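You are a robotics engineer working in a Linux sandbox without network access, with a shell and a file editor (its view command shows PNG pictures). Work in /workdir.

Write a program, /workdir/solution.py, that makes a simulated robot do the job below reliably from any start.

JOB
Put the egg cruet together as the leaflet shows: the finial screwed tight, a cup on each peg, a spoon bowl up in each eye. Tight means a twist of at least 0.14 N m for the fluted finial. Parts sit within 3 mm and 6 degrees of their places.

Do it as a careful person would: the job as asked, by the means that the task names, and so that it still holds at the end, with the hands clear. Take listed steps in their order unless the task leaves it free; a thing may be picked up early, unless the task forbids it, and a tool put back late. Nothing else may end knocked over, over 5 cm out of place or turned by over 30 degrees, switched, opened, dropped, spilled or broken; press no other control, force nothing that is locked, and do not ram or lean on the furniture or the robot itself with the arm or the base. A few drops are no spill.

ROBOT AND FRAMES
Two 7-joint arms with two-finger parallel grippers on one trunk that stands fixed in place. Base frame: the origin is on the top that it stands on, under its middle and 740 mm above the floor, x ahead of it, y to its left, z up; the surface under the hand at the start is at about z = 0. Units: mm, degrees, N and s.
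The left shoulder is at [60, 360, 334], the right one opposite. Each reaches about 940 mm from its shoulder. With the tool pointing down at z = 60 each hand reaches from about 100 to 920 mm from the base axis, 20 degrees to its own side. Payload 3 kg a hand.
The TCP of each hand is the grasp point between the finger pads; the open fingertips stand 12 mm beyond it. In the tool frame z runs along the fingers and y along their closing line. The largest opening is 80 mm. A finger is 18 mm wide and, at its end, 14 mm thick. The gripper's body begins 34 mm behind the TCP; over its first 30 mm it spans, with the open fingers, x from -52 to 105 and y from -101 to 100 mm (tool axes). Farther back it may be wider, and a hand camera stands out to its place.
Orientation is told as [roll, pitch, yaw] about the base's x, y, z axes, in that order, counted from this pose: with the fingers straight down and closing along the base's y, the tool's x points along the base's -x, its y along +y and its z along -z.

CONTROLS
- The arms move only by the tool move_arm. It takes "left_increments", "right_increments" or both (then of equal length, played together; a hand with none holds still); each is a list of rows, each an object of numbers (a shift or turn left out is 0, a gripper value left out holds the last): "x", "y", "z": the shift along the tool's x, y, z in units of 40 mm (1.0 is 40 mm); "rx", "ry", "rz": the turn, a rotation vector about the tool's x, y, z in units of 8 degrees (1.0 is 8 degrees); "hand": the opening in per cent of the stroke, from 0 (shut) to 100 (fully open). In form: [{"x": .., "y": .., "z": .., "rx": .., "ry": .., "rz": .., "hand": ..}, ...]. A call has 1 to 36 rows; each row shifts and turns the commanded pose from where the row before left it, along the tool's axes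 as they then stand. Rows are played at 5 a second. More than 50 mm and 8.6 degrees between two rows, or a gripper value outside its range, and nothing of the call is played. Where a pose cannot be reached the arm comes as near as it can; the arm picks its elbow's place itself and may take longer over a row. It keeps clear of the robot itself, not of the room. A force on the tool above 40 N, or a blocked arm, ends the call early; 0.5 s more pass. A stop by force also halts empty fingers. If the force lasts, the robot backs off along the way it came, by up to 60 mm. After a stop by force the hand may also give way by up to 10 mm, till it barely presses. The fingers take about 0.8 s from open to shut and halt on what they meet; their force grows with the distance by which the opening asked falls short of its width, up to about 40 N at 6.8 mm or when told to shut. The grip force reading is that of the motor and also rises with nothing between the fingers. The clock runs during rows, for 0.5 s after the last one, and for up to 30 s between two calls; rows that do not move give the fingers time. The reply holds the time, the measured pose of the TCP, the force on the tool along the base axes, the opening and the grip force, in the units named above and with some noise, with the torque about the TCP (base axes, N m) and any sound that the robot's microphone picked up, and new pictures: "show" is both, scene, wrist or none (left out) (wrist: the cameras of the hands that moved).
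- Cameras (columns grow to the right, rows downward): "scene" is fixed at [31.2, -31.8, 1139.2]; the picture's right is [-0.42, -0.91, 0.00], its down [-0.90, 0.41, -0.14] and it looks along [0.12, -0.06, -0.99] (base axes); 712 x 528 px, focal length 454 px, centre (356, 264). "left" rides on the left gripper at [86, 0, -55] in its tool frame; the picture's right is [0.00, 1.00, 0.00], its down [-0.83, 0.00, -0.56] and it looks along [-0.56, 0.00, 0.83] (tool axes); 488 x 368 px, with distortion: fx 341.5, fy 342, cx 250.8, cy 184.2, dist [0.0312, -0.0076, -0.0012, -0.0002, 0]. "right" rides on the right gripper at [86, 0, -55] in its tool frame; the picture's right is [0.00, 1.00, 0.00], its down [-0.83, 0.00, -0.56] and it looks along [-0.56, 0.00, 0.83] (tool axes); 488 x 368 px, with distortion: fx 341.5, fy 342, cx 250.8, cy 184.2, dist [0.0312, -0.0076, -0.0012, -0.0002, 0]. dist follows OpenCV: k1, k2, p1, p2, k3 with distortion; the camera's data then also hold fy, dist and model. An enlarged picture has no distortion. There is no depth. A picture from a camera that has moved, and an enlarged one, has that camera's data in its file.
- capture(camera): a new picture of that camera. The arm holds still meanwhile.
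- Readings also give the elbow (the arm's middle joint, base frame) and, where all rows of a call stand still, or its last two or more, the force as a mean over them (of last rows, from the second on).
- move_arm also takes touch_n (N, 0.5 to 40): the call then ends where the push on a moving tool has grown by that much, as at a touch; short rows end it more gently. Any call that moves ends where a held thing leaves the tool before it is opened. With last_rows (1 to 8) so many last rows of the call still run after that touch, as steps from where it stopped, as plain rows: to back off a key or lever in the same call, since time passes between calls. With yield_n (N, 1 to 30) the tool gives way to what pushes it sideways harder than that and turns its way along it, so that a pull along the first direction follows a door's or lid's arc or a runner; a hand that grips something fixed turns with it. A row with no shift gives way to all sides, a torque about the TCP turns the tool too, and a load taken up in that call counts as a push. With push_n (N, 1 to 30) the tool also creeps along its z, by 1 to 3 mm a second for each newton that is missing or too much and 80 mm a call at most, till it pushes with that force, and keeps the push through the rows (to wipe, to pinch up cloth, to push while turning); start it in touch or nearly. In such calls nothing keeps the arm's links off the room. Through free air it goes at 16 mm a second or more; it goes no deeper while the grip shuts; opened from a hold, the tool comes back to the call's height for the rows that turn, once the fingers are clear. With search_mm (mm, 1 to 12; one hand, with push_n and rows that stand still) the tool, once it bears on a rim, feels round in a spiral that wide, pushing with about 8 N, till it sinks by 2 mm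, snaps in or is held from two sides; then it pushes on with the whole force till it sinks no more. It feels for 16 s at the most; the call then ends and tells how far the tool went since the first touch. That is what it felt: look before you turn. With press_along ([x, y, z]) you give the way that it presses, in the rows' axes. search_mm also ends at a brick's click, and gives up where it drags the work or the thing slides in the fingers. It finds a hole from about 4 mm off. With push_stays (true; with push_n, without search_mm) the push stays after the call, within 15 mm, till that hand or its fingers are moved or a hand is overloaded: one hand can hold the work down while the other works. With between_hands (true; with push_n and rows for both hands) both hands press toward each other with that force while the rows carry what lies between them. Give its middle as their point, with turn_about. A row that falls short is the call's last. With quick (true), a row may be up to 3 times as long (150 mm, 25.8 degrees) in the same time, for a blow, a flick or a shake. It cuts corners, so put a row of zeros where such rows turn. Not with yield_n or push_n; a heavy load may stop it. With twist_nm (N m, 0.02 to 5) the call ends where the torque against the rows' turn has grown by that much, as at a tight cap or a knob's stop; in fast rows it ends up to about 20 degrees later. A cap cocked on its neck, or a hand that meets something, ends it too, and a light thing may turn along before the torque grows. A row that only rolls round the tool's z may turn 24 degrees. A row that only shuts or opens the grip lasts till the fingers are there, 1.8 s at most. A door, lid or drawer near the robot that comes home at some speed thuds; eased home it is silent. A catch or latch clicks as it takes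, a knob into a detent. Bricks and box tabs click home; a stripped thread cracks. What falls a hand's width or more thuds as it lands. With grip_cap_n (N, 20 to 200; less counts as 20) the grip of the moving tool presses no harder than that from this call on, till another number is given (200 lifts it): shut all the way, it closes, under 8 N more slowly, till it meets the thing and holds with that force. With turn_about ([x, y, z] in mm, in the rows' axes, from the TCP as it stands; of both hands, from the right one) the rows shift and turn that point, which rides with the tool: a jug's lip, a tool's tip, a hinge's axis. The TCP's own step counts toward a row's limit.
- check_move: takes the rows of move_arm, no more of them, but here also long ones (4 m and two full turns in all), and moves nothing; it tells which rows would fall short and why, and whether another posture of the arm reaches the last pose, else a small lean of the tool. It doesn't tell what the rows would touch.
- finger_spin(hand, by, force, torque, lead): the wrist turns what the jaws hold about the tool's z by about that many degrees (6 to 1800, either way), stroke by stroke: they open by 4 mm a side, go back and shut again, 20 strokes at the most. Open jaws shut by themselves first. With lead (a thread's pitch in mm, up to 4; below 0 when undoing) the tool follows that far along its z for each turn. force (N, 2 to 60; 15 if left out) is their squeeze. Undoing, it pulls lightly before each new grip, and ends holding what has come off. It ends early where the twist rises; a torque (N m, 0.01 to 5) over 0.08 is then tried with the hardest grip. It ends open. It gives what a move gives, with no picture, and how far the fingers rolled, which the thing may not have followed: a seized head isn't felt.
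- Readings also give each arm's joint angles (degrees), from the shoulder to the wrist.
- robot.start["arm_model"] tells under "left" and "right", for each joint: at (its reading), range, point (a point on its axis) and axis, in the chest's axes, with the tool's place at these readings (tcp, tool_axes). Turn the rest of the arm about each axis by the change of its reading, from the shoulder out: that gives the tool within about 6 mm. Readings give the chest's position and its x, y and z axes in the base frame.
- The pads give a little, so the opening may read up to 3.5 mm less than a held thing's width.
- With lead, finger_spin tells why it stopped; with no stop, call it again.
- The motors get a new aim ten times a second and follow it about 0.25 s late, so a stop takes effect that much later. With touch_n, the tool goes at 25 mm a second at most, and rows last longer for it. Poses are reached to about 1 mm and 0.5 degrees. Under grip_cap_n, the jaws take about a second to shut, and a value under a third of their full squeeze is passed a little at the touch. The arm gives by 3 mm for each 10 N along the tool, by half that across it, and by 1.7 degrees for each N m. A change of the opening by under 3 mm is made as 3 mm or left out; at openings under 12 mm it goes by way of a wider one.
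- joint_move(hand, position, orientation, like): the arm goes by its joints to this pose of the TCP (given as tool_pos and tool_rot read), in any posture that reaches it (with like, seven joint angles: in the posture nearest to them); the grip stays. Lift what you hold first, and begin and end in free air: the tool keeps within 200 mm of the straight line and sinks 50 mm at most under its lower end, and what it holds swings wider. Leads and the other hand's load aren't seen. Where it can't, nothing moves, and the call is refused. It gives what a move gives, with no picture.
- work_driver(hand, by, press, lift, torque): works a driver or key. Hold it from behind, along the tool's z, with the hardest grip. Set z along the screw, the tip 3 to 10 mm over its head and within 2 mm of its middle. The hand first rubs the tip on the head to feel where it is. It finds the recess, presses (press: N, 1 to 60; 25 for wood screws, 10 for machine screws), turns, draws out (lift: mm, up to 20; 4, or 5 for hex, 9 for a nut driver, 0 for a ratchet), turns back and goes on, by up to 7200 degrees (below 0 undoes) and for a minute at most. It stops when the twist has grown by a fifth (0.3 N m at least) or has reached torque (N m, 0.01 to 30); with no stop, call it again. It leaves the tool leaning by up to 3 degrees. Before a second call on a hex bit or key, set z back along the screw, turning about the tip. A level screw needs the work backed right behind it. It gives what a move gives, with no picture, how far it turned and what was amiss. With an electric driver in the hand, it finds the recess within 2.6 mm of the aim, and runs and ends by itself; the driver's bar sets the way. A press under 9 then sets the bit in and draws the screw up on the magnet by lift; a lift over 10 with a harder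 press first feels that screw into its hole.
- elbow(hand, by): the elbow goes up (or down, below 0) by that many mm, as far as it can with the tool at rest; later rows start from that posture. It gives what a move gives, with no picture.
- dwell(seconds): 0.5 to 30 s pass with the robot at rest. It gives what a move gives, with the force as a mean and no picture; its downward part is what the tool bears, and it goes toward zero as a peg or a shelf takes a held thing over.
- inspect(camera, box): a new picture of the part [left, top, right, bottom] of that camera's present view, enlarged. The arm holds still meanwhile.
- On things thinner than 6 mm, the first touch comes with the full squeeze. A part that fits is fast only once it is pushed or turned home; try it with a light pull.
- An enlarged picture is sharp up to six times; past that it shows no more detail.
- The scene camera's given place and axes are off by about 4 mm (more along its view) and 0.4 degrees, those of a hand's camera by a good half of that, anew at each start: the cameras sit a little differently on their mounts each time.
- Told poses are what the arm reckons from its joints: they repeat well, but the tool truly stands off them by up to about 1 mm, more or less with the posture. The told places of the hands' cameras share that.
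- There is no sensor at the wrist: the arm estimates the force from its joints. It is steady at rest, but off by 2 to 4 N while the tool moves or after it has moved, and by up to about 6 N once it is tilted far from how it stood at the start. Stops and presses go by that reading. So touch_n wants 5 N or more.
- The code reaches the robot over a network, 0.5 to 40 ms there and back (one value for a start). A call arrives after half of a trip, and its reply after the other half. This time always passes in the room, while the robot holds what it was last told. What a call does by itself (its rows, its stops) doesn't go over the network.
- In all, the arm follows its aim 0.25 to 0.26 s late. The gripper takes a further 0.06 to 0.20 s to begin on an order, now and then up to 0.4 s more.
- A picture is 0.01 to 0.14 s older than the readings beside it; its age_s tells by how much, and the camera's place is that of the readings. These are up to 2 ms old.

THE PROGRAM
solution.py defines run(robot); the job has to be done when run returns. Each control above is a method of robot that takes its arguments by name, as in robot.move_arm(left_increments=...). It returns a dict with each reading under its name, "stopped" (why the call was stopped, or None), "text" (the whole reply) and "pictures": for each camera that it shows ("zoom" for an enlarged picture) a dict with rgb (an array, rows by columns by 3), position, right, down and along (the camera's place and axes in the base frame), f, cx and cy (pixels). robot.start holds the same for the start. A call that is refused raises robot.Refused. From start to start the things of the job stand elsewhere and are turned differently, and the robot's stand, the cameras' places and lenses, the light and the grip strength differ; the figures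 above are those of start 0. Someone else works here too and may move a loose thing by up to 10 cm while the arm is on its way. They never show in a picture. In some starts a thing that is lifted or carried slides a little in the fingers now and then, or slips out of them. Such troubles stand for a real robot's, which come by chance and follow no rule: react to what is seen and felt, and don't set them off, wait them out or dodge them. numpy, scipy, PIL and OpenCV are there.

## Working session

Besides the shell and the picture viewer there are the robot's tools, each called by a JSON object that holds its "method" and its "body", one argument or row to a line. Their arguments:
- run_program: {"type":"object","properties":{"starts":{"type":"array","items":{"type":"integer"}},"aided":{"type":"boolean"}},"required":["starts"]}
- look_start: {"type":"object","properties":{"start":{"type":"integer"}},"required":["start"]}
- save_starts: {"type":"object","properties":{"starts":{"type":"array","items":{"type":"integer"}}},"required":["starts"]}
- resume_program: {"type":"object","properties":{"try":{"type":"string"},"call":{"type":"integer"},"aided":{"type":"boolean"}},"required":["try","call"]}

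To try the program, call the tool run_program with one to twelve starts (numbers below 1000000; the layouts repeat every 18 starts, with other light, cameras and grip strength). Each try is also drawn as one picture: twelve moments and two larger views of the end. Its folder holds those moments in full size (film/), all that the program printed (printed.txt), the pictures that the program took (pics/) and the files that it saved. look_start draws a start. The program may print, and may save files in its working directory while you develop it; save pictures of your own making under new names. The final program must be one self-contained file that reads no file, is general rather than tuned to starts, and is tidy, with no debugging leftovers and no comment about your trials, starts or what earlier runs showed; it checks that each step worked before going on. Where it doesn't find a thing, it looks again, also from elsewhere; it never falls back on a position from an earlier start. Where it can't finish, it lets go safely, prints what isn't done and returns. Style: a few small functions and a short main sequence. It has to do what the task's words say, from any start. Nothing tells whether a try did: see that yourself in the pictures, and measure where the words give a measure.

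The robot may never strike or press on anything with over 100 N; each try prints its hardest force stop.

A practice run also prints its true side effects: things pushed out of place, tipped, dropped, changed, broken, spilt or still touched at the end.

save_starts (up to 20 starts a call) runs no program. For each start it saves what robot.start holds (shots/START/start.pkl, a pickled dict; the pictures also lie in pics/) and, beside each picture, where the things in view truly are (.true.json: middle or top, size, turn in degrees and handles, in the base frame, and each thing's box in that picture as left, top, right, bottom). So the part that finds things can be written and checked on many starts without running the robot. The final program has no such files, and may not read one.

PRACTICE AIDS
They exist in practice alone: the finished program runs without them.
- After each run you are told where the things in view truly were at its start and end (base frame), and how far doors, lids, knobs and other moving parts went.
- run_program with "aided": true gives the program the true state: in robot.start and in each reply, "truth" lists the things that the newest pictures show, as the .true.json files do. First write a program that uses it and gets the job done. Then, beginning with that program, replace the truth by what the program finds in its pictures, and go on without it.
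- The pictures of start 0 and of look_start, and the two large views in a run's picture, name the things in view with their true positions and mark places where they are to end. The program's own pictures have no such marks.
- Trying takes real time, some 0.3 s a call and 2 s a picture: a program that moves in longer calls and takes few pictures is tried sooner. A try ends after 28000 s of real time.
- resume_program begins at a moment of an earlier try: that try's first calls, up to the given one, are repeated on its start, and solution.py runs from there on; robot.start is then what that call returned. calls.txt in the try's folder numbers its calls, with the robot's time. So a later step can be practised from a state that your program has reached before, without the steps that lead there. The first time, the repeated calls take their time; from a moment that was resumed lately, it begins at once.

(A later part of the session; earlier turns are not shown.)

```bash
cd /workdir && cat src/d_view.py src/e_fit.py src/g_scene.py src/i_find.py
```

```text
# ---------------------------------------------------------------- pictures

CHANCE = 0.35


class View:
    """An undistorted picture with its camera and the strength of its edges."""

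    def __init__(self, picture, mount_error=np.eye(4)):
        axes = Rotation.from_matrix(np.array([picture[k] for k in ("right", "down", "along")]).T).as_matrix()
        self.told = pose(picture["position"], axes)
        self.camera = self.told @ mount_error
        self.focal = np.array([picture["f"], picture.get("fy", picture["f"])])
        self.centre = np.array([picture["cx"], picture["cy"]]) - 0.5
        self.rgb = np.ascontiguousarray(picture["rgb"], np.uint8)
        self.size = np.array(self.rgb.shape[1::-1])
        if picture.get("dist") is not None:
            lens = np.array([[self.focal[0], 0, self.centre[0]], [0, self.focal[1], self.centre[1]], [0, 0, 1]])
            maps = cv2.initUndistortRectifyMap(lens, np.array(picture["dist"], float), None, lens, self.size, cv2.CV_32F)
            self.rgb = cv2.remap(self.rgb, *maps, cv2.INTER_LINEAR, borderMode=cv2.BORDER_REPLICATE)
        self.blocked, self.responses = np.zeros(self.rgb.shape[:2], np.uint8), {}
        logs = np.log(cv2.GaussianBlur(self.rgb.astype(np.float32), (0, 0), 0.8) + 20)
        colours = logs @ np.float32([[1 / 3, 1, 0.35], [1 / 3, -1, 0.35], [1 / 3, 0, -0.7]])
        gx, gy = (cv2.Scharr(colours, -1, *axis) / 32 for axis in ((1, 0), (0, 1)))
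        self.tensor = np.dstack([(gx * gx).sum(2), 2 * (gx * gy).sum(2), (gy * gy).sum(2)])
        self.noise = max(np.sqrt(np.percentile(self.tensor[..., 0] + self.tensor[..., 2], 30)), 0.003)

    @property
    def eye(self):
        return self.camera[:3, 3]

    def project(self, points):
        local = (points - self.eye) @ self.camera[:3, :3]
        return local[..., :2] / np.maximum(local[..., 2:], 1.0) * self.focal + self.centre

    def ground(self, pixel, height):
        """Where a pixel's ray meets that height."""
        ray = self.camera[:3, :3] @ [*(pixel - self.centre) / self.focal, 1]
        return self.eye + ray * (height - self.eye[2]) / min(ray[2], -1e-3)

    def scale(self, point):
        """Pixels a millimetre at that point."""
        return self.focal[0] / max((point - self.eye) @ self.camera[:3, 2], 1.0)

    def normals(self, points, directions):
        along = unit(self.project(points + 0.1 * directions) - self.project(points))
        return along[..., ::-1] * [1, -1]

    def shows(self, pixels):
        within = ((pixels >= 7) & (pixels <= self.size - 8)).all(-1)
        column, row = np.moveaxis(np.clip(pixels, 0, self.size - 1).astype(int), -1, 0)
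        return within & (self.blocked[row, column] == 0)

    def block(self, points, grow=0):
        """Disregard what lies behind the convex hull of these points."""
        points = points[(points - self.eye) @ self.camera[:3, 2] > 10]
        if len(points):
            corners = cv2.convexHull(np.clip(self.project(points), -5000, 5000).astype(np.int32))
            cv2.fillConvexPoly(self.blocked, corners, 1)
            cv2.polylines(self.blocked, [corners], True, 1, 1 + 2 * int(grow))

    def busiest(self, window, contrast):
        """The pixel, well inside the picture, round which the most edges run in all directions, and how many do."""
        energy, free = self.tensor[..., 0] + self.tensor[..., 2], cv2.dilate(self.blocked, np.ones((7, 7))) == 0
        sharp = self.tensor * ((energy > contrast ** 2) * free / (energy + 1e-9))[..., None]
        xx, xy, yy = np.moveaxis(cv2.GaussianBlur(sharp, (0, 0), window), -1, 0)
        least = np.pad(((xx + yy - np.hypot(xx - yy, xy)) * free)[25:-25, 25:-25], 25)
        return np.array(np.unravel_index(least.argmax(), least.shape)[::-1]), least.max()

    def strength(self, pixels, normals):
        """How far the contrast across the normals exceeds that along them, in units of the noise."""
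        grid = pixels.astype(np.float32)
        xx, xy, yy = np.moveaxis(cv2.remap(self.tensor, grid[..., 0], grid[..., 1], cv2.INTER_LINEAR), -1, 0)
        across = np.maximum(xx * normals[..., 0] ** 2 + xy * normals[..., 0] * normals[..., 1]
                            + yy * normals[..., 1] ** 2, 0)
        return np.maximum(np.sqrt(across) - 1.5 * np.sqrt(np.maximum(xx + yy - across, 0)), 0) / self.noise

    def response(self, tolerance):
        """For twelve directions of the normal, a map of the trust in an edge within that many pixels."""
        radius = int(np.clip(round(tolerance), 1, 12))
        if radius not in self.responses:
            grid = np.dstack(np.meshgrid(np.arange(self.size[0]), np.arange(self.size[1])))
            disc = cv2.getStructuringElement(cv2.MORPH_ELLIPSE, (2 * radius - 1,) * 2)
            maps = [trust(self.strength(grid, np.array([np.cos(a), np.sin(a)]))) for a in np.arange(12) * np.pi / 12]
            maps = np.array([cv2.GaussianBlur(cv2.dilate(m, disc), (0, 0), 0.5 * radius) for m in maps], np.float32)
            maps[:, ~self.shows(grid)] = CHANCE
            self.responses[radius] = maps
        return self.responses[radius]

    def nearest_edges(self, points, directions, reach):
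        """For each model point: its normal, the pixels to the likeliest edge along it, and that edge's weight."""
        pixels, normals = self.project(points), self.normals(points, directions)
        step = max(0.5, reach / 8)
        offsets = np.arange(-12 * step - 2 * step, 12 * step + 2.5 * step, step)
        profile = self.strength(pixels[:, None] + offsets[:, None] * normals[:, None], normals[:, None])
        before, middle, after = profile[:, :-2], profile[:, 1:-1], profile[:, 2:]
        distance = offsets[1:-1] + step * (before - after) / np.minimum(2 * (before - 2 * middle + after), -1e-6)
        weight = (middle > before) * (middle >= after) * trust(middle) * np.exp(-0.5 * (distance / reach) ** 2)
        best = np.arange(len(points)), weight.argmax(1)
        return normals, np.clip(distance[best], -3 * reach, 3 * reach), weight[best] * self.shows(pixels)


def trust(strength):
    return strength ** 2 / (strength ** 2 + 9)


def edge_equations(view, points, directions, frame, reach):
    """Weighted pixel errors of an outline, and how a small twist of the frame about its origin changes them."""
    normals, errors, weights = view.nearest_edges(points, directions, reach)
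    local, pixels = apply(inverse(frame), points), view.project(points)
    moved = [view.project(apply(frame @ twist(0.01 * axis), local)) for axis in np.eye(6)]
    slopes = np.array([((m - pixels) * normals).sum(1) / 0.01 for m in moved]).T
    return slopes * np.sqrt(weights)[:, None], errors * np.sqrt(weights)




def lattice(spans, steps):
    """All twists on a grid with these half-widths and steps."""
    axes = [np.arange(-np.floor(span / step), np.floor(span / step) + 1) * step for span, step in zip(spans, steps)]
    return np.stack(np.meshgrid(*axes, indexing="ij"), -1).reshape(-1, 6)


def placed_outline(view, shape, frame, coarseness=1.0):
    points, directions = shape.outline(apply(inverse(frame), view.eye), coarseness)
    return apply(frame, points), directions @ frame[:3, :3].T


def rough_scores(view, shape, frame, pivot, twists, tolerance):
    """The evidence for the outline after each twist about the pivot, give or take the tolerance (mm)."""
    points, directions = placed_outline(view, shape, frame, 2)
    length, keep = 2 * shape.spacing * len(points), slice(None, None, 1 + len(points) // 250)
    points, directions = apply(inverse(pivot), points[keep]), directions[keep] @ pivot[:3, :3]
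    response = view.response(tolerance * view.scale(apply(frame, shape.hull.mean(0))))
    turns, index = np.unique(twists[:, 3:], axis=0, return_inverse=True)
    scores = np.zeros(len(twists))
    for number, rotation in enumerate(turns):
        turned, chosen = pivot @ twist(np.r_[0, 0, 0, rotation]), np.flatnonzero(index == number)
        moved = apply(turned, points)
        normals = view.normals(moved, directions @ turned[:3, :3].T)
        bins = np.round(np.arctan2(normals[:, 1], normals[:, 0]) / np.pi * len(response)).astype(int) % len(response)
        for part in np.array_split(chosen, 1 + len(chosen) // 1000):
            pixels = view.project(moved + (twists[part, :3] @ pivot[:3, :3].T)[:, None])
            pixels = np.clip(pixels + 0.5, 0, view.size - 1).astype(int)
            scores[part] = response[bins, pixels[..., 1], pixels[..., 0]].mean(1)
    return (scores - CHANCE) * length


class Fit:
    """A frame, the share of its outline that is in view, the share of that met by edges, and the evidence in mm."""

    def __init__(self, views, shape, frame, tolerance=0.3):
        met, shown, count = 0.0, 0.0, 1e-6
        for view in views:
            points, directions = placed_outline(view, shape, frame)
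            met += view.nearest_edges(points, directions, max(1.0, tolerance * view.scale(points.mean(0))))[2].sum()
            shown, count = shown + view.shows(view.project(points)).sum(), count + len(points)
        self.frame, self.shown, self.share = frame, shown / count, met / max(shown, 1)
        self.evidence = (met - CHANCE * shown) * shape.spacing


def refine_look(views, shape, frame, pivot, slack, start=np.zeros(6), reach=1.0):
    """Fit a twist about the pivot to the edges, held back by its slack (mm, degrees)."""
    current = np.array(start, float)
    relative, stiffness = inverse(pivot) @ frame, 1 / np.square(np.maximum(slack, 1e-3))
    for round_, shrink in enumerate((1, 1, 0.7, 0.5, 0.35, 0.25, 0.15, 0.15)):
        moved = pivot @ twist(current)
        if round_ in (0, 3):
            outlines = [shape.outline(apply(inverse(moved @ relative), view.eye)) for view in views]
        normal, right = np.diag(stiffness), -stiffness * current
        for view, (points, directions) in zip(views, outlines):
            points, directions = apply(moved @ relative, points), directions @ (moved @ relative)[:3, :3].T
            scale = view.scale(points.mean(0))
            slopes, errors = edge_equations(view, points, directions, moved, max(1.0, reach * shrink * scale))
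            trusted = 0.2 / (0.5 + 0.15 * scale) ** 2
            normal, right = normal + trusted * slopes.T @ slopes, right + trusted * slopes.T @ errors
        current = untwist(twist(current) @ twist(np.linalg.solve(normal, right)))
    return Fit(views, shape, pivot @ twist(current) @ relative)


def refine(views, shape, *arguments, **options):
    return max((refine_look(views, look, *arguments, **options) for look in shape.looks), key=lambda f: f.evidence)


def peaks(twists, scores, separation, count):
    """The best twists that differ from each other by more than the separation."""
    scores, found = scores.copy(), []
    while len(found) < count and scores.max() > -np.inf:
        found.append(twists[scores.argmax()])
        scores[(np.abs(twists - found[-1]) <= separation).all(1)] = -np.inf
    return found


def locate(views, shape, frame, pivot, spans, slack, step=0.8, tries=3):
    """The best fit after a search within the spans (mm, degrees) about the pivot."""
    arm = np.linalg.norm(apply(inverse(pivot) @ frame, shape.hull), axis=1).max()
    steps = np.r_[[step] * 3, [np.degrees(1.5 * step / arm)] * 3]
    twists = lattice(spans, steps)
    scores = sum(rough_scores(view, shape, frame, pivot, twists, 0.7 * step) for view in views)
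    starts = peaks(twists, scores, 2.5 * steps, tries)
    return max((refine(views, shape, frame, pivot, slack, start, step) for start in starts), key=lambda f: f.evidence)


def calibrate(views, stand):
    """A hand camera's error on its mount and the stand's frame, from views of the stand from several sides."""
    fits = [locate([view], SHAPES["stand"], stand, stand, (14, 14, 16, 0, 0, 0), (20, 20, 20, 0.5, 0.5, 1), 2.0, 5)
            for view in views]
    fits = [(view, fit.frame) for view, fit in zip(views, fits) if fit.share > 0.4]
    if len(fits) < 3:
        raise Trouble("the stand was not seen well enough to set up the camera")

    def misfit(x):
        centre = shift(x[6], x[7]) @ stand @ shift(z=60)
        gaps = [untwist(inverse(centre) @ view.told @ twist(x[:6]) @ inverse(view.camera) @ seen @ shift(z=60))[:5]
                for view, seen in fits]
        return np.r_[x / [3, 3, 6, 0.3, 0.3, 0.3, 50, 50], np.ravel(gaps / np.array([0.3, 0.3, 0.6, 0.3, 0.3]))]

    solution = least_squares(misfit, np.zeros(8), loss="soft_l1", f_scale=2).x
    return twist(solution[:6]), shift(*solution[6:]) @ stand

# ---------------------------------------------------------------- what stands where

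class Thing:
    def __init__(self, kind, frame):
        self.kind, self.frame, self.shape, self.seat = kind, frame, SHAPES[kind], None

    @property
    def middle(self):
        return apply(self.frame, self.shape.height / 2 * UP)

    @property
    def lies(self):
        return bool(lean(self.frame) > 30)


class Scene:
    """The things that were seen, and the room that they leave for an arm."""

    def __init__(self):
        self.things, self.lost = [], []

    def all(self, *kinds):
        return [thing for thing in self.things if thing.kind in kinds]

    def loose(self, *kinds):
        return [thing for thing in self.all(*kinds) if thing.seat is None]

    def lacks_any(self):
        return any(len(self.all(kind)) < count for kind, count in COUNTS.items())

    def drop(self, thing):
        """Forget a thing, and note the place as one to search from."""
        self.things.remove(thing)
        self.lost.append(thing.middle * [1, 1, 0])

    def overlaps(self, new):
        """Whether a part would stand where a loose one is known to be."""
        return any(np.linalg.norm((old.middle - new.middle)[:2]) < 0.7 * (old.shape.radius + new.shape.radius)
                   for old in self.loose(*RESTING))

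    def free_holes(self, without=None):
        holes = [self.one("board").frame @ hole for hole in RACK_HOLES]
        spoons = [spoon for spoon in self.all("spoon") if spoon is not without]
        return [hole for hole in holes if all(apart(hole, spoon.frame) > 10 for spoon in spoons)]

    def one(self, kind):
        return max(self.all(kind), key=lambda thing: thing.seat is not None, default=None)

    def floor(self, points, margin=0.0):
        """The height of the table, the board or the tray under the points."""
        if not self.one("board"):
            return np.full(np.shape(points)[:-1], BOARD_TOP)
        local = apply(inverse(self.one("board").frame), points)
        on_board = (np.abs(local[..., :2]) < np.add(BOARD_HALF, margin)).all(-1)
        return BOARD_TOP * on_board + TRAY_FLOOR * (np.hypot(local[..., 0], local[..., 1]) < 106 + margin)

    def space(self, without=None):
        return Space(self, [thing for thing in self.things if thing is not without])


class Space:
    """Some things as a cloud of points."""
    NEAR = np.array([(-80, -130, -260), (135, 130, 40)])

    def __init__(self, scene, things):
        self.scene = scene
        self.cloud = np.vstack([-1e3 * UP] + [apply(thing.frame, thing.shape.skin) for thing in things])
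        self.tall, self.tree = self.cloud[self.cloud[:, 2] > 50][::3], cKDTree(self.cloud)

    def round_hand(self, tool, gap):
        """The least gap to the hand; the fingertips may come nearer to things than its body."""
        local = apply(inverse(tool), self.cloud[np.abs(self.cloud[:, 1] - tool[1, 3]) < 280])
        local = local[((local > self.NEAR[0]) & (local < self.NEAR[1])).all(1)]
        fingers, body = apply(tool, corners(finger_boxes(gap))), apply(tool, corners(PALM))
        ends = apply(tool, TOOL_RODS)
        return min(2 * box_distance(local, finger_boxes(gap)) + 1, box_distance(local, PALM),
                   rod_distance(local, TOOL_RODS, TOOL_RADII),
                   8 * (fingers[..., 2] - self.scene.floor(fingers, 1)).min(),
                   (body[..., 2] - self.scene.floor(body, 5)).min(),
                   (ends[..., 2] - self.scene.floor(ends, 15) - TOOL_RADII[:, None]).min())

    def round_arm(self, chain, angles):
        return rod_distance(self.tall, chain.links(angles)[2:], LINK_RADII[2:])

    def round_thing(self, shape, frame):
        return self.tree.query(apply(frame, shape.hull[::3]), distance_upper_bound=60)[0].min()




# ---------------------------------------------------------------- finding things

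RESTING = {"rest": (0,), "column": (0, 90), "carrier": (0,), "collar": (0, 90), "finial": (0, 90), "cup": (0, 83, 180)}
LEAST_SHARE = {"rest": 0.48, "column": 0.48, "carrier": 0.5, "collar": 0.6, "finial": 0.45, "cup": 0.55,
               "spoon": 0.5, "bowl": 0.6}
LEAST_EVIDENCE = {"rest": 60, "column": 24, "carrier": 150, "collar": 35, "finial": 18, "cup": 80}


def resting(kind, tilt):
    """The frame of a part that rests on z = 0 with that tilt and its middle over the origin."""
    frame = turn("y", tilt) @ shift(z=-SHAPES[kind].height / 2)
    return raised(frame, -apply(frame, SHAPES[kind].hull)[:, 2].min())


def hide(view, things, grow=2.0):
    """Disregard these things, with a margin (mm), in the view."""
    for thing in things:
        for piece in thing.shape.pieces:
            view.block(apply(thing.frame, piece), grow * view.scale(thing.middle))


def hide_surroundings(view, scene, hands, reach):
    """Disregard the robot, the board's corners, the stand, the leaflet and what lies beyond that reach of the board."""
    for foot, radius in [((0, 0, 0), 68)] + [(hand.chain.shoulder * [1, 1, 0], 92) for hand in hands]:
        view.block(np.vstack([foot + (radius - 0.05 * z) * ring(radius, 20) + z * UP for z in range(0, 350, 40)]))
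    board = scene.one("board").frame
    for x, y in product((-1, 1), repeat=2):
        view.block(apply(board, 12 * ring(12, 10) + (x * BOARD_HALF[0], y * BOARD_HALF[1], -4)))
    for side, axis in product((-1, 1), range(2)):
        beyond = lattice((1500, 1500, 0, 0, 0, 0), [50] * 6)[:, :3]
        beyond[:, axis] = side * (np.abs(beyond[:, axis]) + BOARD_HALF[axis] + reach)
        view.block(apply(board, beyond))
    hide(view, scene.all("board", "stand", "leaflet"), 5)


def refit(views, thing, span, step=0.8):
    """Fit a loose part anew within the span (mm) of where it was thought to be."""
    pivot = shift(*thing.middle) @ turn("z", heading(thing.frame[:, 2]) * thing.lies)
    swing = 8 if thing.lies or thing.kind in SPINS else 0
    slack = (30, 30, 0.3, 0, 3, 20) if thing.lies else (30, 30, 0.1, 0, 0, 3 * swing)
    return locate(views, thing.shape, thing.frame, pivot, (span, span, 0, 0, 0, swing), slack, step, 2)


def refit_in_rack(view, spoon):
    """Fit the bowl of a spoon that stands in a rack; where it is not seen as expected, it may have turned."""
    def fit(yaw, slack):
        frame = spoon.frame @ turn("z", yaw)
        return locate([view], SHAPES["bowl"], frame, frame @ shift(z=RACK_TOP / 2), (1, 1, 0, 3, 3, 0),
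                      (1, 1, 0.2, 3, 3, slack))

    best = fit(0, 2)
    if best.share < 0.68:
        turned = max((fit(yaw, 10) for yaw in range(0, 360, 20)), key=lambda other: other.evidence)
        best = turned if turned.share > max(best.share + 0.08, 0.65) else best
    return best


def right_tone(view, thing):
    """Whether the black collar looks dark, and the cream column light."""
    columns, rows = np.clip(view.project(apply(thing.frame, thing.shape.skin)), 0, view.size - 1).astype(int).T
    tone = np.median(view.rgb[rows, columns].max(1)) / np.median(view.rgb.max(2))
    return {"collar": tone < 0.85, "column": tone > 0.85}.get(thing.kind, True)


def identify(view, scene, point, span=30):
    """The part, in any way that it can rest, that best explains the edges near the point; or None."""
    twists, guesses = lattice((span, span, 0, 0, 0, 0), [2] * 6), []
    pivot = shift(*point[:2], scene.floor(point))
    for kind, tilt in [(kind, tilt) for kind in RESTING for tilt in RESTING[kind]]:
        yaws = range(0, 360, 12) if tilt % 180 else range(0, SPINS[kind][1], 6) if kind in SPINS else (0,)
        frames = [pivot @ turn("z", yaw) @ resting(kind, tilt) for yaw in yaws]
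        scores = np.array([rough_scores(view, SHAPES[kind], frame, pivot, twists, 1.5) for frame in frames])
        which, where = np.unravel_index(scores.argmax(), scores.shape)
        guesses.append((scores.max(), Thing(kind, twist(twists[where]) @ frames[which])))
    best, most = None, 0
    for _, thing in sorted(guesses, key=lambda guess: -guess[0])[:6]:
        height = thing.middle[2] + scene.floor(thing.middle) - pivot[2, 3]
        thing.frame = shift(*view.ground(view.project(thing.middle), height) - thing.middle) @ thing.frame
        fit = refit([view], thing, 2.5)
        thing.frame = fit.frame
        if (fit.evidence > max(most, LEAST_EVIDENCE[thing.kind]) and fit.share > LEAST_SHARE[thing.kind]
                and fit.shown > 0.6 and right_tone(view, thing) and not scene.overlaps(thing)):
            best, most = thing, fit.evidence
    return best
```

```bash
cd /workdir && cat src/f_arm.py src/h_plan.py
```

```text
# ---------------------------------------------------------------- the robot's body

DOWN, CAMERA_PLACE = turn("y", 180), (85.7, 0, -54.9)
FINGER = np.array([[(-9, 0, -6), (9, 14.5, 12)], [(-10, 8, -14), (10, 21, -6)], [(-10.5, 11, -34), (10.5, 26, -14)]])
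PALM = np.array([[(-19, -104, -115), (19, 100, -34)], [(-26, -45, -110), (26, 45, -65)],
                 [(-52, -15, -82), (-29, 15, -46)], [(-36, -105, -150), (36, 88, -110)]])
TOOL_RODS = np.array([[(28, 0, -93), (80, 0, -73)], [(90, 0, -66), (90, 1, -66)], [(0, 0, -135), (0, 0, -220)]])
TOOL_RADII = np.array([7, 18, 50])
LINK_RADII = np.array([80, 65, 72, 72, 62, 50, 55])
POST_RODS, POST_RADII = np.array([[(0, 0, 0), (0, 0, 700)], [(0, 0, 90), (40, 0, 90)]]), np.array([50, 45])
PALM_RODS, PALM_RADII = np.array([[(0, -82, -56), (0, 80, -56)], [(0, -80, -125), (0, 60, -125)]]), np.array([24, 35])


def finger_boxes(gap):
    boxes = FINGER + [0, gap / 2, 0]
    return np.concatenate([boxes, np.sort(boxes * [1, -1, 1], axis=1)])


def corners(boxes):
    return np.stack([boxes[:, [i, j, k], [0, 1, 2]] for i in (0, 1) for j in (0, 1) for k in (0, 1)], 1)


def box_distance(points, boxes):
    beyond = np.maximum(boxes[:, 0] - points[:, None], points[:, None] - boxes[:, 1])
    return (np.linalg.norm(np.maximum(beyond, 0), axis=2) + np.minimum(beyond.max(2), 0)).min(initial=1e3)


def rod_distance(points, rods, radii, point_radii=0.0):
    """The least gap between balls at the points and capsules round the rods."""
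    along, offset = rods[:, 1] - rods[:, 0], points[:, None] - rods[:, 0]
    share = np.clip((offset * along).sum(2) / (along * along).sum(1), 0, 1)
    gaps = np.linalg.norm(offset - share[..., None] * along, axis=2) - radii - np.reshape(point_radii, (-1, 1))
    return gaps.min(initial=1e3)


def beads(rods, radii):
    """Capsules as rows of balls."""
    shares = np.linspace(0, 1, 7)[:, None, None]
    return (rods[:, 0] + shares * (rods[:, 1] - rods[:, 0])).reshape(-1, 3), np.tile(radii, 7)


class Chain:
    """One arm's kinematics, for many sets of joint angles (radians) at once."""

    def __init__(self, model, chest):
        self.zero, (self.low, self.high) = np.radians(model["at"]), np.radians(model["range"]).T
        self.points = apply(chest, model["point"])
        self.axes = unit(np.array(model["axis"]) @ chest[:3, :3].T)
        self.tool = chest @ pose(model["tcp"], Rotation.from_matrix(np.array(model["tool_axes"]).T).as_matrix())
        self.shoulder = self.points[0]

    def forward(self, angles):
        """The tool's frames, and the joints' points and axes."""
        angles = np.atleast_2d(angles)
        frames, points, axes = np.tile(np.eye(4), (len(angles), 1, 1)), [], []
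        for point, axis, angle in zip(self.points, self.axes, (angles - self.zero).T):
            points.append(frames[:, :3, :3] @ point + frames[:, :3, 3])
            axes.append(frames[:, :3, :3] @ axis)
            cross, joint = np.cross(np.eye(3), axis), np.tile(np.eye(4), (len(angles), 1, 1))
            joint[:, :3, :3] += np.sin(angle)[:, None, None] * cross + (1 - np.cos(angle))[:, None, None] * (cross @ cross)
            joint[:, :3, 3] = point - joint[:, :3, :3] @ point
            frames = frames @ joint
        return frames @ self.tool, np.stack(points, 1), np.stack(axes, 1)

    def follow(self, angles, targets, rounds=12, tidy=0.0):
        """Joint angles that reach the targets from these angles, and by how much (mm) each misses."""
        angles = np.array(np.broadcast_to(angles, (len(targets), 7)))
        for round_ in range(rounds):
            tools, points, axes = self.forward(angles)
            turns = Rotation.from_matrix(targets[:, :3, :3] @ tools[:, :3, :3].transpose(0, 2, 1)).as_rotvec()
            errors = np.hstack([(targets[:, :3, 3] - tools[:, :3, 3]) / 300, turns])
            slopes = np.concatenate([np.cross(axes, tools[:, None, :3, 3] - points) / 300, axes], 2)
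            solver = slopes @ np.linalg.inv(slopes.transpose(0, 2, 1) @ slopes + 1e-3 * np.eye(6))
            wish = np.maximum(self.low + 0.4 - angles, 0) - np.maximum(angles - self.high + 0.4, 0)
            wish = (wish - 0.3 * angles * [0, 0, 1, 0, 0, 0, 0]) * tidy * (round_ < rounds - 5)
            steps = wish + np.einsum("nij,nj->ni", solver, errors - np.einsum("nij,ni->nj", slopes, wish))
            angles = np.clip(angles + steps / np.maximum(np.abs(steps).max(1, keepdims=True) / 0.4, 1), self.low, self.high)
        return angles, 300 * np.linalg.norm(errors, axis=1)

    def strain(self, angles, misses):
        """A cost that grows toward the joints' ends, with a wrist or arm stretched straight, and with a miss."""
        margins = np.degrees(np.minimum(angles - self.low, self.high - angles))
        bends = np.degrees(np.abs(angles[:, [3, 5]])) - [35, -10]
        cost = (np.maximum(28 - margins, 0) ** 2).sum(1) / 150 + (np.maximum(25 - bends, 0) ** 2).sum(1) / 150
        cost += 0.3 * (angles[:, [2, 4]] ** 2).sum(1)
        return np.where((misses < 2) & (margins.min(1) > 6) & (bends[:, 0] > 0), cost, np.inf)

    def postures(self, targets):
        """The easiest elbow-up joint angles for each target, and their strain."""
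        wrists = targets[:, :3, 3] - 200 * targets[:, :3, 2] - self.shoulder
        seeds = np.zeros((3, len(targets), 7)) + [0, 0, 0, 2.2, 0, 0.9, 0]
        seeds[..., 0] = np.arctan2(wrists[:, 1], wrists[:, 0]) * self.axes[0, 2]
        seeds[..., 6] = (self.low[6] + self.high[6]) / 2 + np.array([[-2], [0], [2]])
        angles, misses = self.follow(seeds.reshape(-1, 7), np.tile(targets, (3, 1, 1)), 30, 1.0)
        costs = self.strain(angles, misses).reshape(3, -1)
        return angles.reshape(3, -1, 7)[costs.argmin(0), np.arange(len(targets))], costs.min(0)

    def links(self, angles):
        """Rods for the base, shoulder, upper arm, elbow, forearm and the two parts of the wrist."""
        _, (p,), (a,) = self.forward(angles)
        return np.array([(p[0] * [1, 1, 0], p[0]), (p[1] - 65 * a[1], p[1] + 65 * a[1]), (p[1], p[2]),
                         (p[3] - 45 * a[3], p[3] + 45 * a[3]), (p[3], p[4]), (p[4] - 75 * a[5], p[4] + 75 * a[5]),
                         (p[4], p[6])])


class Hand:
    """One arm with its gripper and camera."""

    def __init__(self, robot, side):
        self.robot, self.side, self.mount_error, self.refused = robot, side, np.eye(4), []
        self.held, self.hold, self.held_by, self.zero_error = None, np.eye(4), None, np.zeros(3)
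        chest = pose(robot.start["chest position"], np.array(robot.start["chest axes"], float).T)
        self.chain = Chain(robot.start["arm_model"][side], chest)
        self.read(robot.start)
        self.wide = View(robot.start["pictures"][side])
        self.mount = pose(CAMERA_PLACE, (inverse(self.tool) @ self.wide.told)[:3, :3])
        self.aim = self.wide.told @ inverse(self.mount)
        self.zero_error, self.tool = (self.tool - self.aim)[:3, 3], self.aim
        outward = np.sign(self.chain.shoulder[1])
        self.parking = shift(480, 600 * outward, 520) @ turn("z", 30 * outward) @ DOWN
        other = Chain(robot.start["arm_model"]["left" if side == "right" else "right"], chest)
        parked = other.postures((shift(480, -600 * outward, 520) @ turn("z", -30 * outward) @ DOWN)[None])[0][0]
        self.others = np.vstack([POST_RODS, other.links(parked)]), np.r_[POST_RADII, LINK_RADII]

    def read(self, reply):
        self.reply = reply
        position, angles = reply[self.side + "_tool_pos"] - self.zero_error, reply[self.side + "_tool_rot"]
        self.tool = shift(*position) @ turn("xyz", angles) @ DOWN
        self.angles = np.radians(reply[self.side + "_joint angles"])
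        self.gap = reply[self.side + "_finger_gap"]

    def rows(self, targets, stride, swing):
        """Rows that lead from the present aim through the targets in steps of at most stride mm and swing degrees."""
        rows, current = [], self.aim
        for target in targets:
            change = untwist(inverse(current) @ target)
            count = int(np.ceil(max(np.linalg.norm(change[:3]) / stride, np.linalg.norm(change[3:]) / swing, 1e-3)))
            stops = [current @ twist(change * k / count) for k in range(count + 1)]
            steps = [untwist(inverse(a) @ b) / [40, 40, 40, 8, 8, 8] for a, b in zip(stops, stops[1:])]
            rows += [dict(zip(("x", "y", "z", "rx", "ry", "rz"), map(float, step))) for step in steps]
            current = target
        return rows

    def can_reach(self, *targets):
        rows = self.rows(targets[::-1 - len(targets) // 30][::-1], 400, 60)[:36]
        return "fall short" not in self.robot.check_move(**{self.side + "_increments": rows})["text"]

    def move(self, *targets, stride=40, swing=8, gap=None, rest=2, **options):
        """Go through the targets; tells whether the hand came to the last one without a stop."""
        rows = self.rows(targets, stride, swing) + [{} for _ in range(rest)]
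        if gap is not None:
            rows[0]["hand"] = float(np.clip(gap / 0.8, 0, 100))
        for first in range(0, len(rows), 36):
            self.read(self.robot.move_arm(**{self.side + "_increments": rows[first:first + 36]}, **options))
            if self.reply["stopped"] or "out of reach" in self.reply["text"]:
                self.aim = self.tool
                return False
        self.aim = targets[-1] if apart(self.tool, targets[-1]) < 1.5 else self.tool
        return True

    def go(self, *targets, **options):
        if not self.move(*targets, **options) and apart(self.tool, targets[-1]) > 3:
            raise Trouble(f"the {self.side} hand did not get through: {self.reply['stopped'] or 'out of reach'}")

    def settle(self, target, tolerance=0.4):
        """Go to the target and take out what the readings show to be left."""
        self.go(target, stride=20, rest=3)
        for _ in range(2):
            error = untwist(inverse(self.tool) @ target)
            if np.linalg.norm(error[:3]) < tolerance and np.linalg.norm(error[3:]) < 0.35:
                break
            self.go(target @ twist(0.8 * error), rest=3)
            self.aim = target

    def grip(self, gap, force=40):
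        rows = [{"hand": float(np.clip(gap / 0.8, 0, 100))}, {}]
        self.read(self.robot.move_arm(**{self.side + "_increments": rows}, grip_cap_n=force))

    def open(self, gap):
        if abs(gap - self.gap) > 1:
            self.grip(gap)

    def swing_to(self, target, angles):
        """Go by the joints; both ends must be high in free air."""
        rotation = Rotation.from_matrix((target @ DOWN)[:3, :3]).as_euler("xyz", degrees=True)
        self.read(self.robot.joint_move(hand=self.side, position=target[:3, 3].tolist(), orientation=rotation.tolist(),
                                        like=np.degrees(angles).tolist()))
        self.aim = target if apart(self.tool, target) < 1.5 else self.tool

    def body(self):
        """Rods and radii for the whole arm and hand as they stand."""
        rods = [self.chain.links(self.angles), apply(self.tool, TOOL_RODS), apply(self.tool, PALM_RODS)]
        return np.vstack(rods), np.r_[LINK_RADII, TOOL_RADII, PALM_RADII]

    def round_robot(self, tool, angles):
        """The least gap to the post, to its own base and to the other arm when that is parked."""
        links = self.chain.links(angles)
        arm, arm_radii = beads(links[3:], LINK_RADII[3:])
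        hand, hand_radii = beads(apply(tool, np.vstack([TOOL_RODS, PALM_RODS])), np.r_[TOOL_RADII, PALM_RADII])
        return min(rod_distance(arm, *self.others, arm_radii), rod_distance(hand, *self.others, hand_radii),
                   rod_distance(hand, links[:3], LINK_RADII[:3], hand_radii))

    def camera_at(self, tool):
        return tool @ self.mount @ self.mount_error

    def look(self, points=None, margin=0.0):
        """A picture: the whole view, or enlarged to the points with a margin (mm) round them."""
        if points is None:
            picture = self.robot.capture(camera=self.side)["pictures"][self.side]
        else:
            self.wide.camera = self.camera_at(self.tool)
            pixels, pad = self.wide.project(points), margin * self.wide.scale(points.mean(0))
            low, high = np.clip([pixels.min(0) - pad, pixels.max(0) + pad], 0, self.wide.size)
            half = self.wide.size / 2 * np.clip(((high - low) / self.wide.size).max(), 1 / 6, 1)
            middle = np.clip((low + high) / 2, half, self.wide.size - half)
            box = np.round(np.r_[middle - half, middle + half]).astype(int).tolist()
            picture = self.robot.inspect(camera=self.side, box=box)["pictures"]["zoom"]
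        view = View(picture, self.mount_error)
        view.tool = view.told @ inverse(self.mount)
        for box in corners(finger_boxes(self.gap)):
            view.block(apply(view.tool, box), 0.7 * view.scale(view.tool[:3, 3]))
        return view


# ---------------------------------------------------------------- planning grasps and ways

class Grip:
    """A way to hold a part: the frames between the pads, its width there, and the hand's tilts by preference."""

    def __init__(self, frames, width, slack, tilts, lowest=0.0, release=3.2):
        self.frames, self.tilts, self.lowest = frames, tilts, lowest
        self.width, self.open, self.released = width, width + 2 * slack, width + 2 * release


TILTS = (45, 38, 52, 30, 15, 0, -15, -30, -38, -45, -52, 60, -60, 70, 80, -70)
STEEP_TILTS = (90, -90, 105, -105, 120, -120, 135, -135)
SKEWS = np.array([0, 10, -10, 20, -20])
GRIPS = {"rest": [Grip([shift(z=26)], 18.6, 6, (47, 52, 42), DISH_FLOOR)],
         "column": [Grip([shift(z=22)], 22, 9, (52, 45, 60, 38, 70, 80))],
         "carrier": [Grip([shift(z=9) @ turn("z", 30)], 71, 4.5, TILTS, release=4.5)],
         "collar": [Grip([shift(z=8)], 18.6, 9, TILTS)],
         "finial": [Grip([shift(z=21)], 25, 9, TILTS)],
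         "cup": [Grip([shift(z=49)], 43, 8, TILTS)],
         "spoon": [Grip([shift(1, 0, 102) @ turn("z", side) for side in (90, 270)], 4.7, 9, (15, 30, 0, -15, -30)),
                   Grip([shift(z=98) @ turn("z", side) for side in (0, 180)], 19.4, 6, TILTS[:8])]}
SPINS = {"carrier": range(0, 360, 60), "spoon": (0,)}
REVERSIBLE = ("column", "carrier", "collar")


def all_grips(thing):
    """For just moving a part: its usual grips with any tilt, and one across the ends of a part that lies."""
    grips = [Grip(grip.frames, grip.width, (grip.open - grip.width) / 2, TILTS + STEEP_TILTS, grip.lowest)
             for grip in GRIPS[thing.kind]]
    if thing.lies and thing.shape.height < 60:
        to_rim = shift(z=12.5 * (thing.kind == "cup"))
        ends = [shift(z=thing.shape.height / 2) @ turn("x", side) @ to_rim for side in (90, -90)]
        grips.append(Grip(ends, thing.shape.height, 7, (0,)))
    return grips


class Stop:
    """A pose of the tool with its joint angles and its cost."""

    def __init__(self, tool=None, angles=None, cost=np.inf):
        self.tool, self.angles, self.cost = tool, angles, cost


def above(hand, stop, height):
    tool = raised(stop.tool, height)
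    return Stop(tool, hand.chain.follow(stop.angles, tool[None], 20, 1.0)[0][0])


def stop_at(hand, tool):
    return Stop(tool, hand.chain.postures(tool[None])[0][0])


def crowding(gap):
    return max(12 - gap, 0) ** 2 / 25 if gap > 1 else np.inf


def best_stop(hand, space, tools, gap, extra=0.0, heights=(0, 15, 35, 60, 100, 150), bound=np.inf):
    """Of these poses, each come to from above, the one that leaves the most room and strains the arm least."""
    if bound <= 0 or not len(tools):
        return Stop()
    tools = np.array(tools)
    angles, costs = hand.chain.postures(tools)
    costs, best = costs + extra, Stop(cost=bound)
    for refused in hand.refused:
        costs += 8 * np.exp(-np.square((tools - refused)[:, :3] @ [0, 0, -200, 1] / 60).sum(1))
        costs[np.abs(tools - refused).max((1, 2)) < 0.1] = np.inf
    for index in np.argsort(costs):
        if costs[index] >= best.cost:
            break
        cost = costs[index]
        for height in heights:
            if cost < best.cost:
                cost = max(cost, costs[index] + crowding(space.round_hand(raised(tools[index], height), gap)))
        if cost < best.cost:
            cost += crowding(space.round_arm(hand.chain, angles[index]) / 3)
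            cost += 2 * crowding(hand.round_robot(tools[index], angles[index]) / 4)
        if cost < best.cost:
            best = Stop(tools[index], angles[index], cost)
    return best if best.tool is not None else Stop()


def alike(kind, frames):
    """The frames with every turn that leaves a part of this kind as it was."""
    return [frame @ turn("z", spin) for frame in frames for spin in SPINS.get(kind, range(0, 360, 15))]


def grasps(thing, grip, tilt):
    """For each way to hold the thing with this tilt: its frame in the tool's, and the tool's poses that give that.

    A thing that lies may be come to askew; the closing fingers turn it straight.
    """
    tips, flipped = np.array([(-9, 0, 12), (9, 0, 12)]), shift(z=thing.shape.height) @ turn("x", 180)
    for end, middle in product([np.eye(4), flipped][:1 + (thing.kind in REVERSIBLE)], grip.frames):
        grasp = middle @ turn("y", tilt) @ DOWN @ shift(z=-3)
        frames = [frame for frame in alike(thing.kind, [thing.frame @ end])
                  if abs((frame @ grasp)[2, 1]) < 0.15 and (frame @ grasp)[2, 2] < -0.45]
        if frames and not thing.lies:
            grasp = raised(grasp, max(0, grip.lowest + 1.5 - apply(grasp, tips)[:, 2].min()))
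            yield inverse(grasp), [frame @ grasp for frame in frames]
        for frame in frames * thing.lies:
            lowest = max((frame @ middle)[2, 3] - 7.5, apply(frame, thing.shape.hull)[:, 2].min() + 0.9)
            tool = raised(frame @ grasp, lowest - apply(frame @ grasp, tips)[:, 2].min())
            yield inverse(tool) @ frame, [pose(tool[:3, 3], (turn("z", skew) @ tool)[:3, :3]) for skew in SKEWS]


class Plan:
    """Which hand takes a thing how, and where it lets go."""

    def __init__(self, thing=None, hand=None, grip=None, hold=None, pick=None, place=None, cost=np.inf):
        self.thing, self.hand, self.grip, self.hold = thing, hand, grip, hold
        self.pick, self.place, self.cost = pick, place, cost


def plan_place(space, hand, kind, grip, hold, goals, bound=np.inf):
    tools = np.array(alike(kind, goals)) @ inverse(hold)
    tools = tools[(tools[:, 2, 2] < 0.1) & (np.abs(tools[:, 2, 1]) < 0.35)]
    return best_stop(hand, space, tools, grip.released, bound=bound)


def plan_transfer(scene, hands, thing, goals, bound=np.inf, grips=None):
    """The cheapest way, if any, to take the thing and let go of it at one of the goals."""
    before, after, best = scene.space(), scene.space(without=thing), Plan(cost=bound)
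    skew_costs = np.abs(SKEWS) / 3 if thing.lies else 0.0
    for grip in grips or GRIPS[thing.kind]:
        tilts = grip.tilts
        if thing.lies:
            tilts = sorted(tilts, key=lambda tilt: abs(abs(tilt) - 64) + 10 * (tilt < 0))
        for rank, tilt in enumerate(tilts):
            for (hold, tools), hand in product(grasps(thing, grip, tilt), hands):
                cost = 0.15 * rank
                pick = best_stop(hand, before, tools, grip.open, skew_costs, bound=best.cost - cost)
                if pick.cost < np.inf:
                    place = plan_place(after, hand, thing.kind, grip, hold, goals, best.cost - cost - pick.cost)
                    if place.cost < np.inf:
                        best = Plan(thing, hand, grip, hold, pick, place, cost + pick.cost + place.cost)
    return best


def clearings(scene, thing):
    """The ways for the thing to rest at the roomiest spots on the board, or for a spoon in a free hole of a rack."""
    if thing.kind == "spoon":
        return scene.free_holes(thing)
    spots = apply(scene.one("board").frame, lattice((100, 340, 0, 0, 0, 0), [20] * 6)[:, :3])
    cloud = scene.space(thing).cloud
    room = cKDTree(cloud[cloud[:, 2] > BOARD_TOP + 1, :2]).query(spots[:, :2])[0]
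    return [shift(*spot) @ turn("z", yaw) @ resting(thing.kind, tilt) for spot in peaks(spots, room, 70, 3)
            for tilt in RESTING[thing.kind] for yaw in (range(0, 360, 60) if tilt % 180 else (0,))]


def cost_if(scene, hands, thing, goals, moved, frame, bound=np.inf):
    """What it would cost to take the thing to one of the goals if it, or another thing, stood in that frame."""
    known, moved.frame = moved.frame, frame
    cost = plan_transfer(scene, hands, thing, goals, bound).cost
    moved.frame = known
    return cost


def viewpoint(space, hand, target, distance, slants=(0, 15, 30), sides=range(0, 360, 30), rolls=range(0, 360, 30)):
    """A stop whose camera looks at the target from that far, slanted from the vertical as little as may be."""
    choices = [(slant, side, roll) for slant in slants for side in (sides if slant else (0,)) for roll in rolls]
    tools = [shift(*target) @ turn("z", side) @ turn("y", slant) @ turn("z", roll - side - 90) @ shift(z=distance)
             @ turn("x", 180) @ inverse(hand.mount) for slant, side, roll in choices]
    extra = np.array([slants.index(slant) + 0.02 * rolls.index(roll) for slant, _, roll in choices])
    return best_stop(hand, space, tools, 100, extra, (0, 60))


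def way_up(hand, stop, height, outward):
    """Tool poses and joint angles from over the stop up to the height; they can lead away from the robot's body."""
    low = raised(stop.tool, max(0, min(height, 130) - stop.tool[2, 3]))
    rise = np.array([outward * max(0, 300 - low[0, 3]), 0, max(0, height - low[2, 3])])
    tools = np.array([shift(*share * rise) @ low for share in np.linspace(0, 1, 2 + int(rise[0] / 50))])
    return tools, hand.chain.follow(stop.angles, tools, 20, 1.0)[0]


def room_along(space, hand, tools, angles, gap):
    room = min(min(space.round_hand(tool, gap), space.round_arm(hand.chain, step)) for tool, step in zip(tools, angles))
    return min([room] + [space.round_thing(hand.held.shape, tool @ hand.hold) for tool in tools if hand.held])


def routes(space, hand, end, lowest, gap):
    """Ways up, across by the joints, and down to the end with that opening; the roomy and low ones come first."""
    start = Stop(hand.tool, hand.angles)
    tight, near_body = [], min(start.tool[0, 3], end.tool[0, 3]) < 270
    for height, outward in product(np.arange(lowest, 450, 30), (0, 1) if near_body else (0,)):
        (up, up_angles), (down, down_angles) = (way_up(hand, stop, height, outward) for stop in (start, end))
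        ends = np.clip([up_angles[-1], down_angles[-1]], hand.chain.low + 0.12, hand.chain.high - 0.12)
        angles = np.linspace(*ends, 3 + int(np.abs(ends[1] - ends[0]) @ [8, 8, 4, 8, 3, 3, 2]))
        across = hand.chain.forward(angles)[0]
        room = min(room_along(space, hand, [*up[1:-1], *across], [*up_angles[1:-1], *angles], hand.gap),
                   room_along(space, hand, down[1:], down_angles[1:], gap),
                   *(hand.round_robot(*step) for step in zip(across[1:-1], angles[1:-1])))
        way = [*up[:-1], *across], angles[-1], [*down[-2::-1], end.tool]
        if room >= 18:
            yield way
        elif room >= 5:
            tight.append((room, way))
    yield from (way for _, way in sorted(tight, key=lambda entry: -entry[0]))
```

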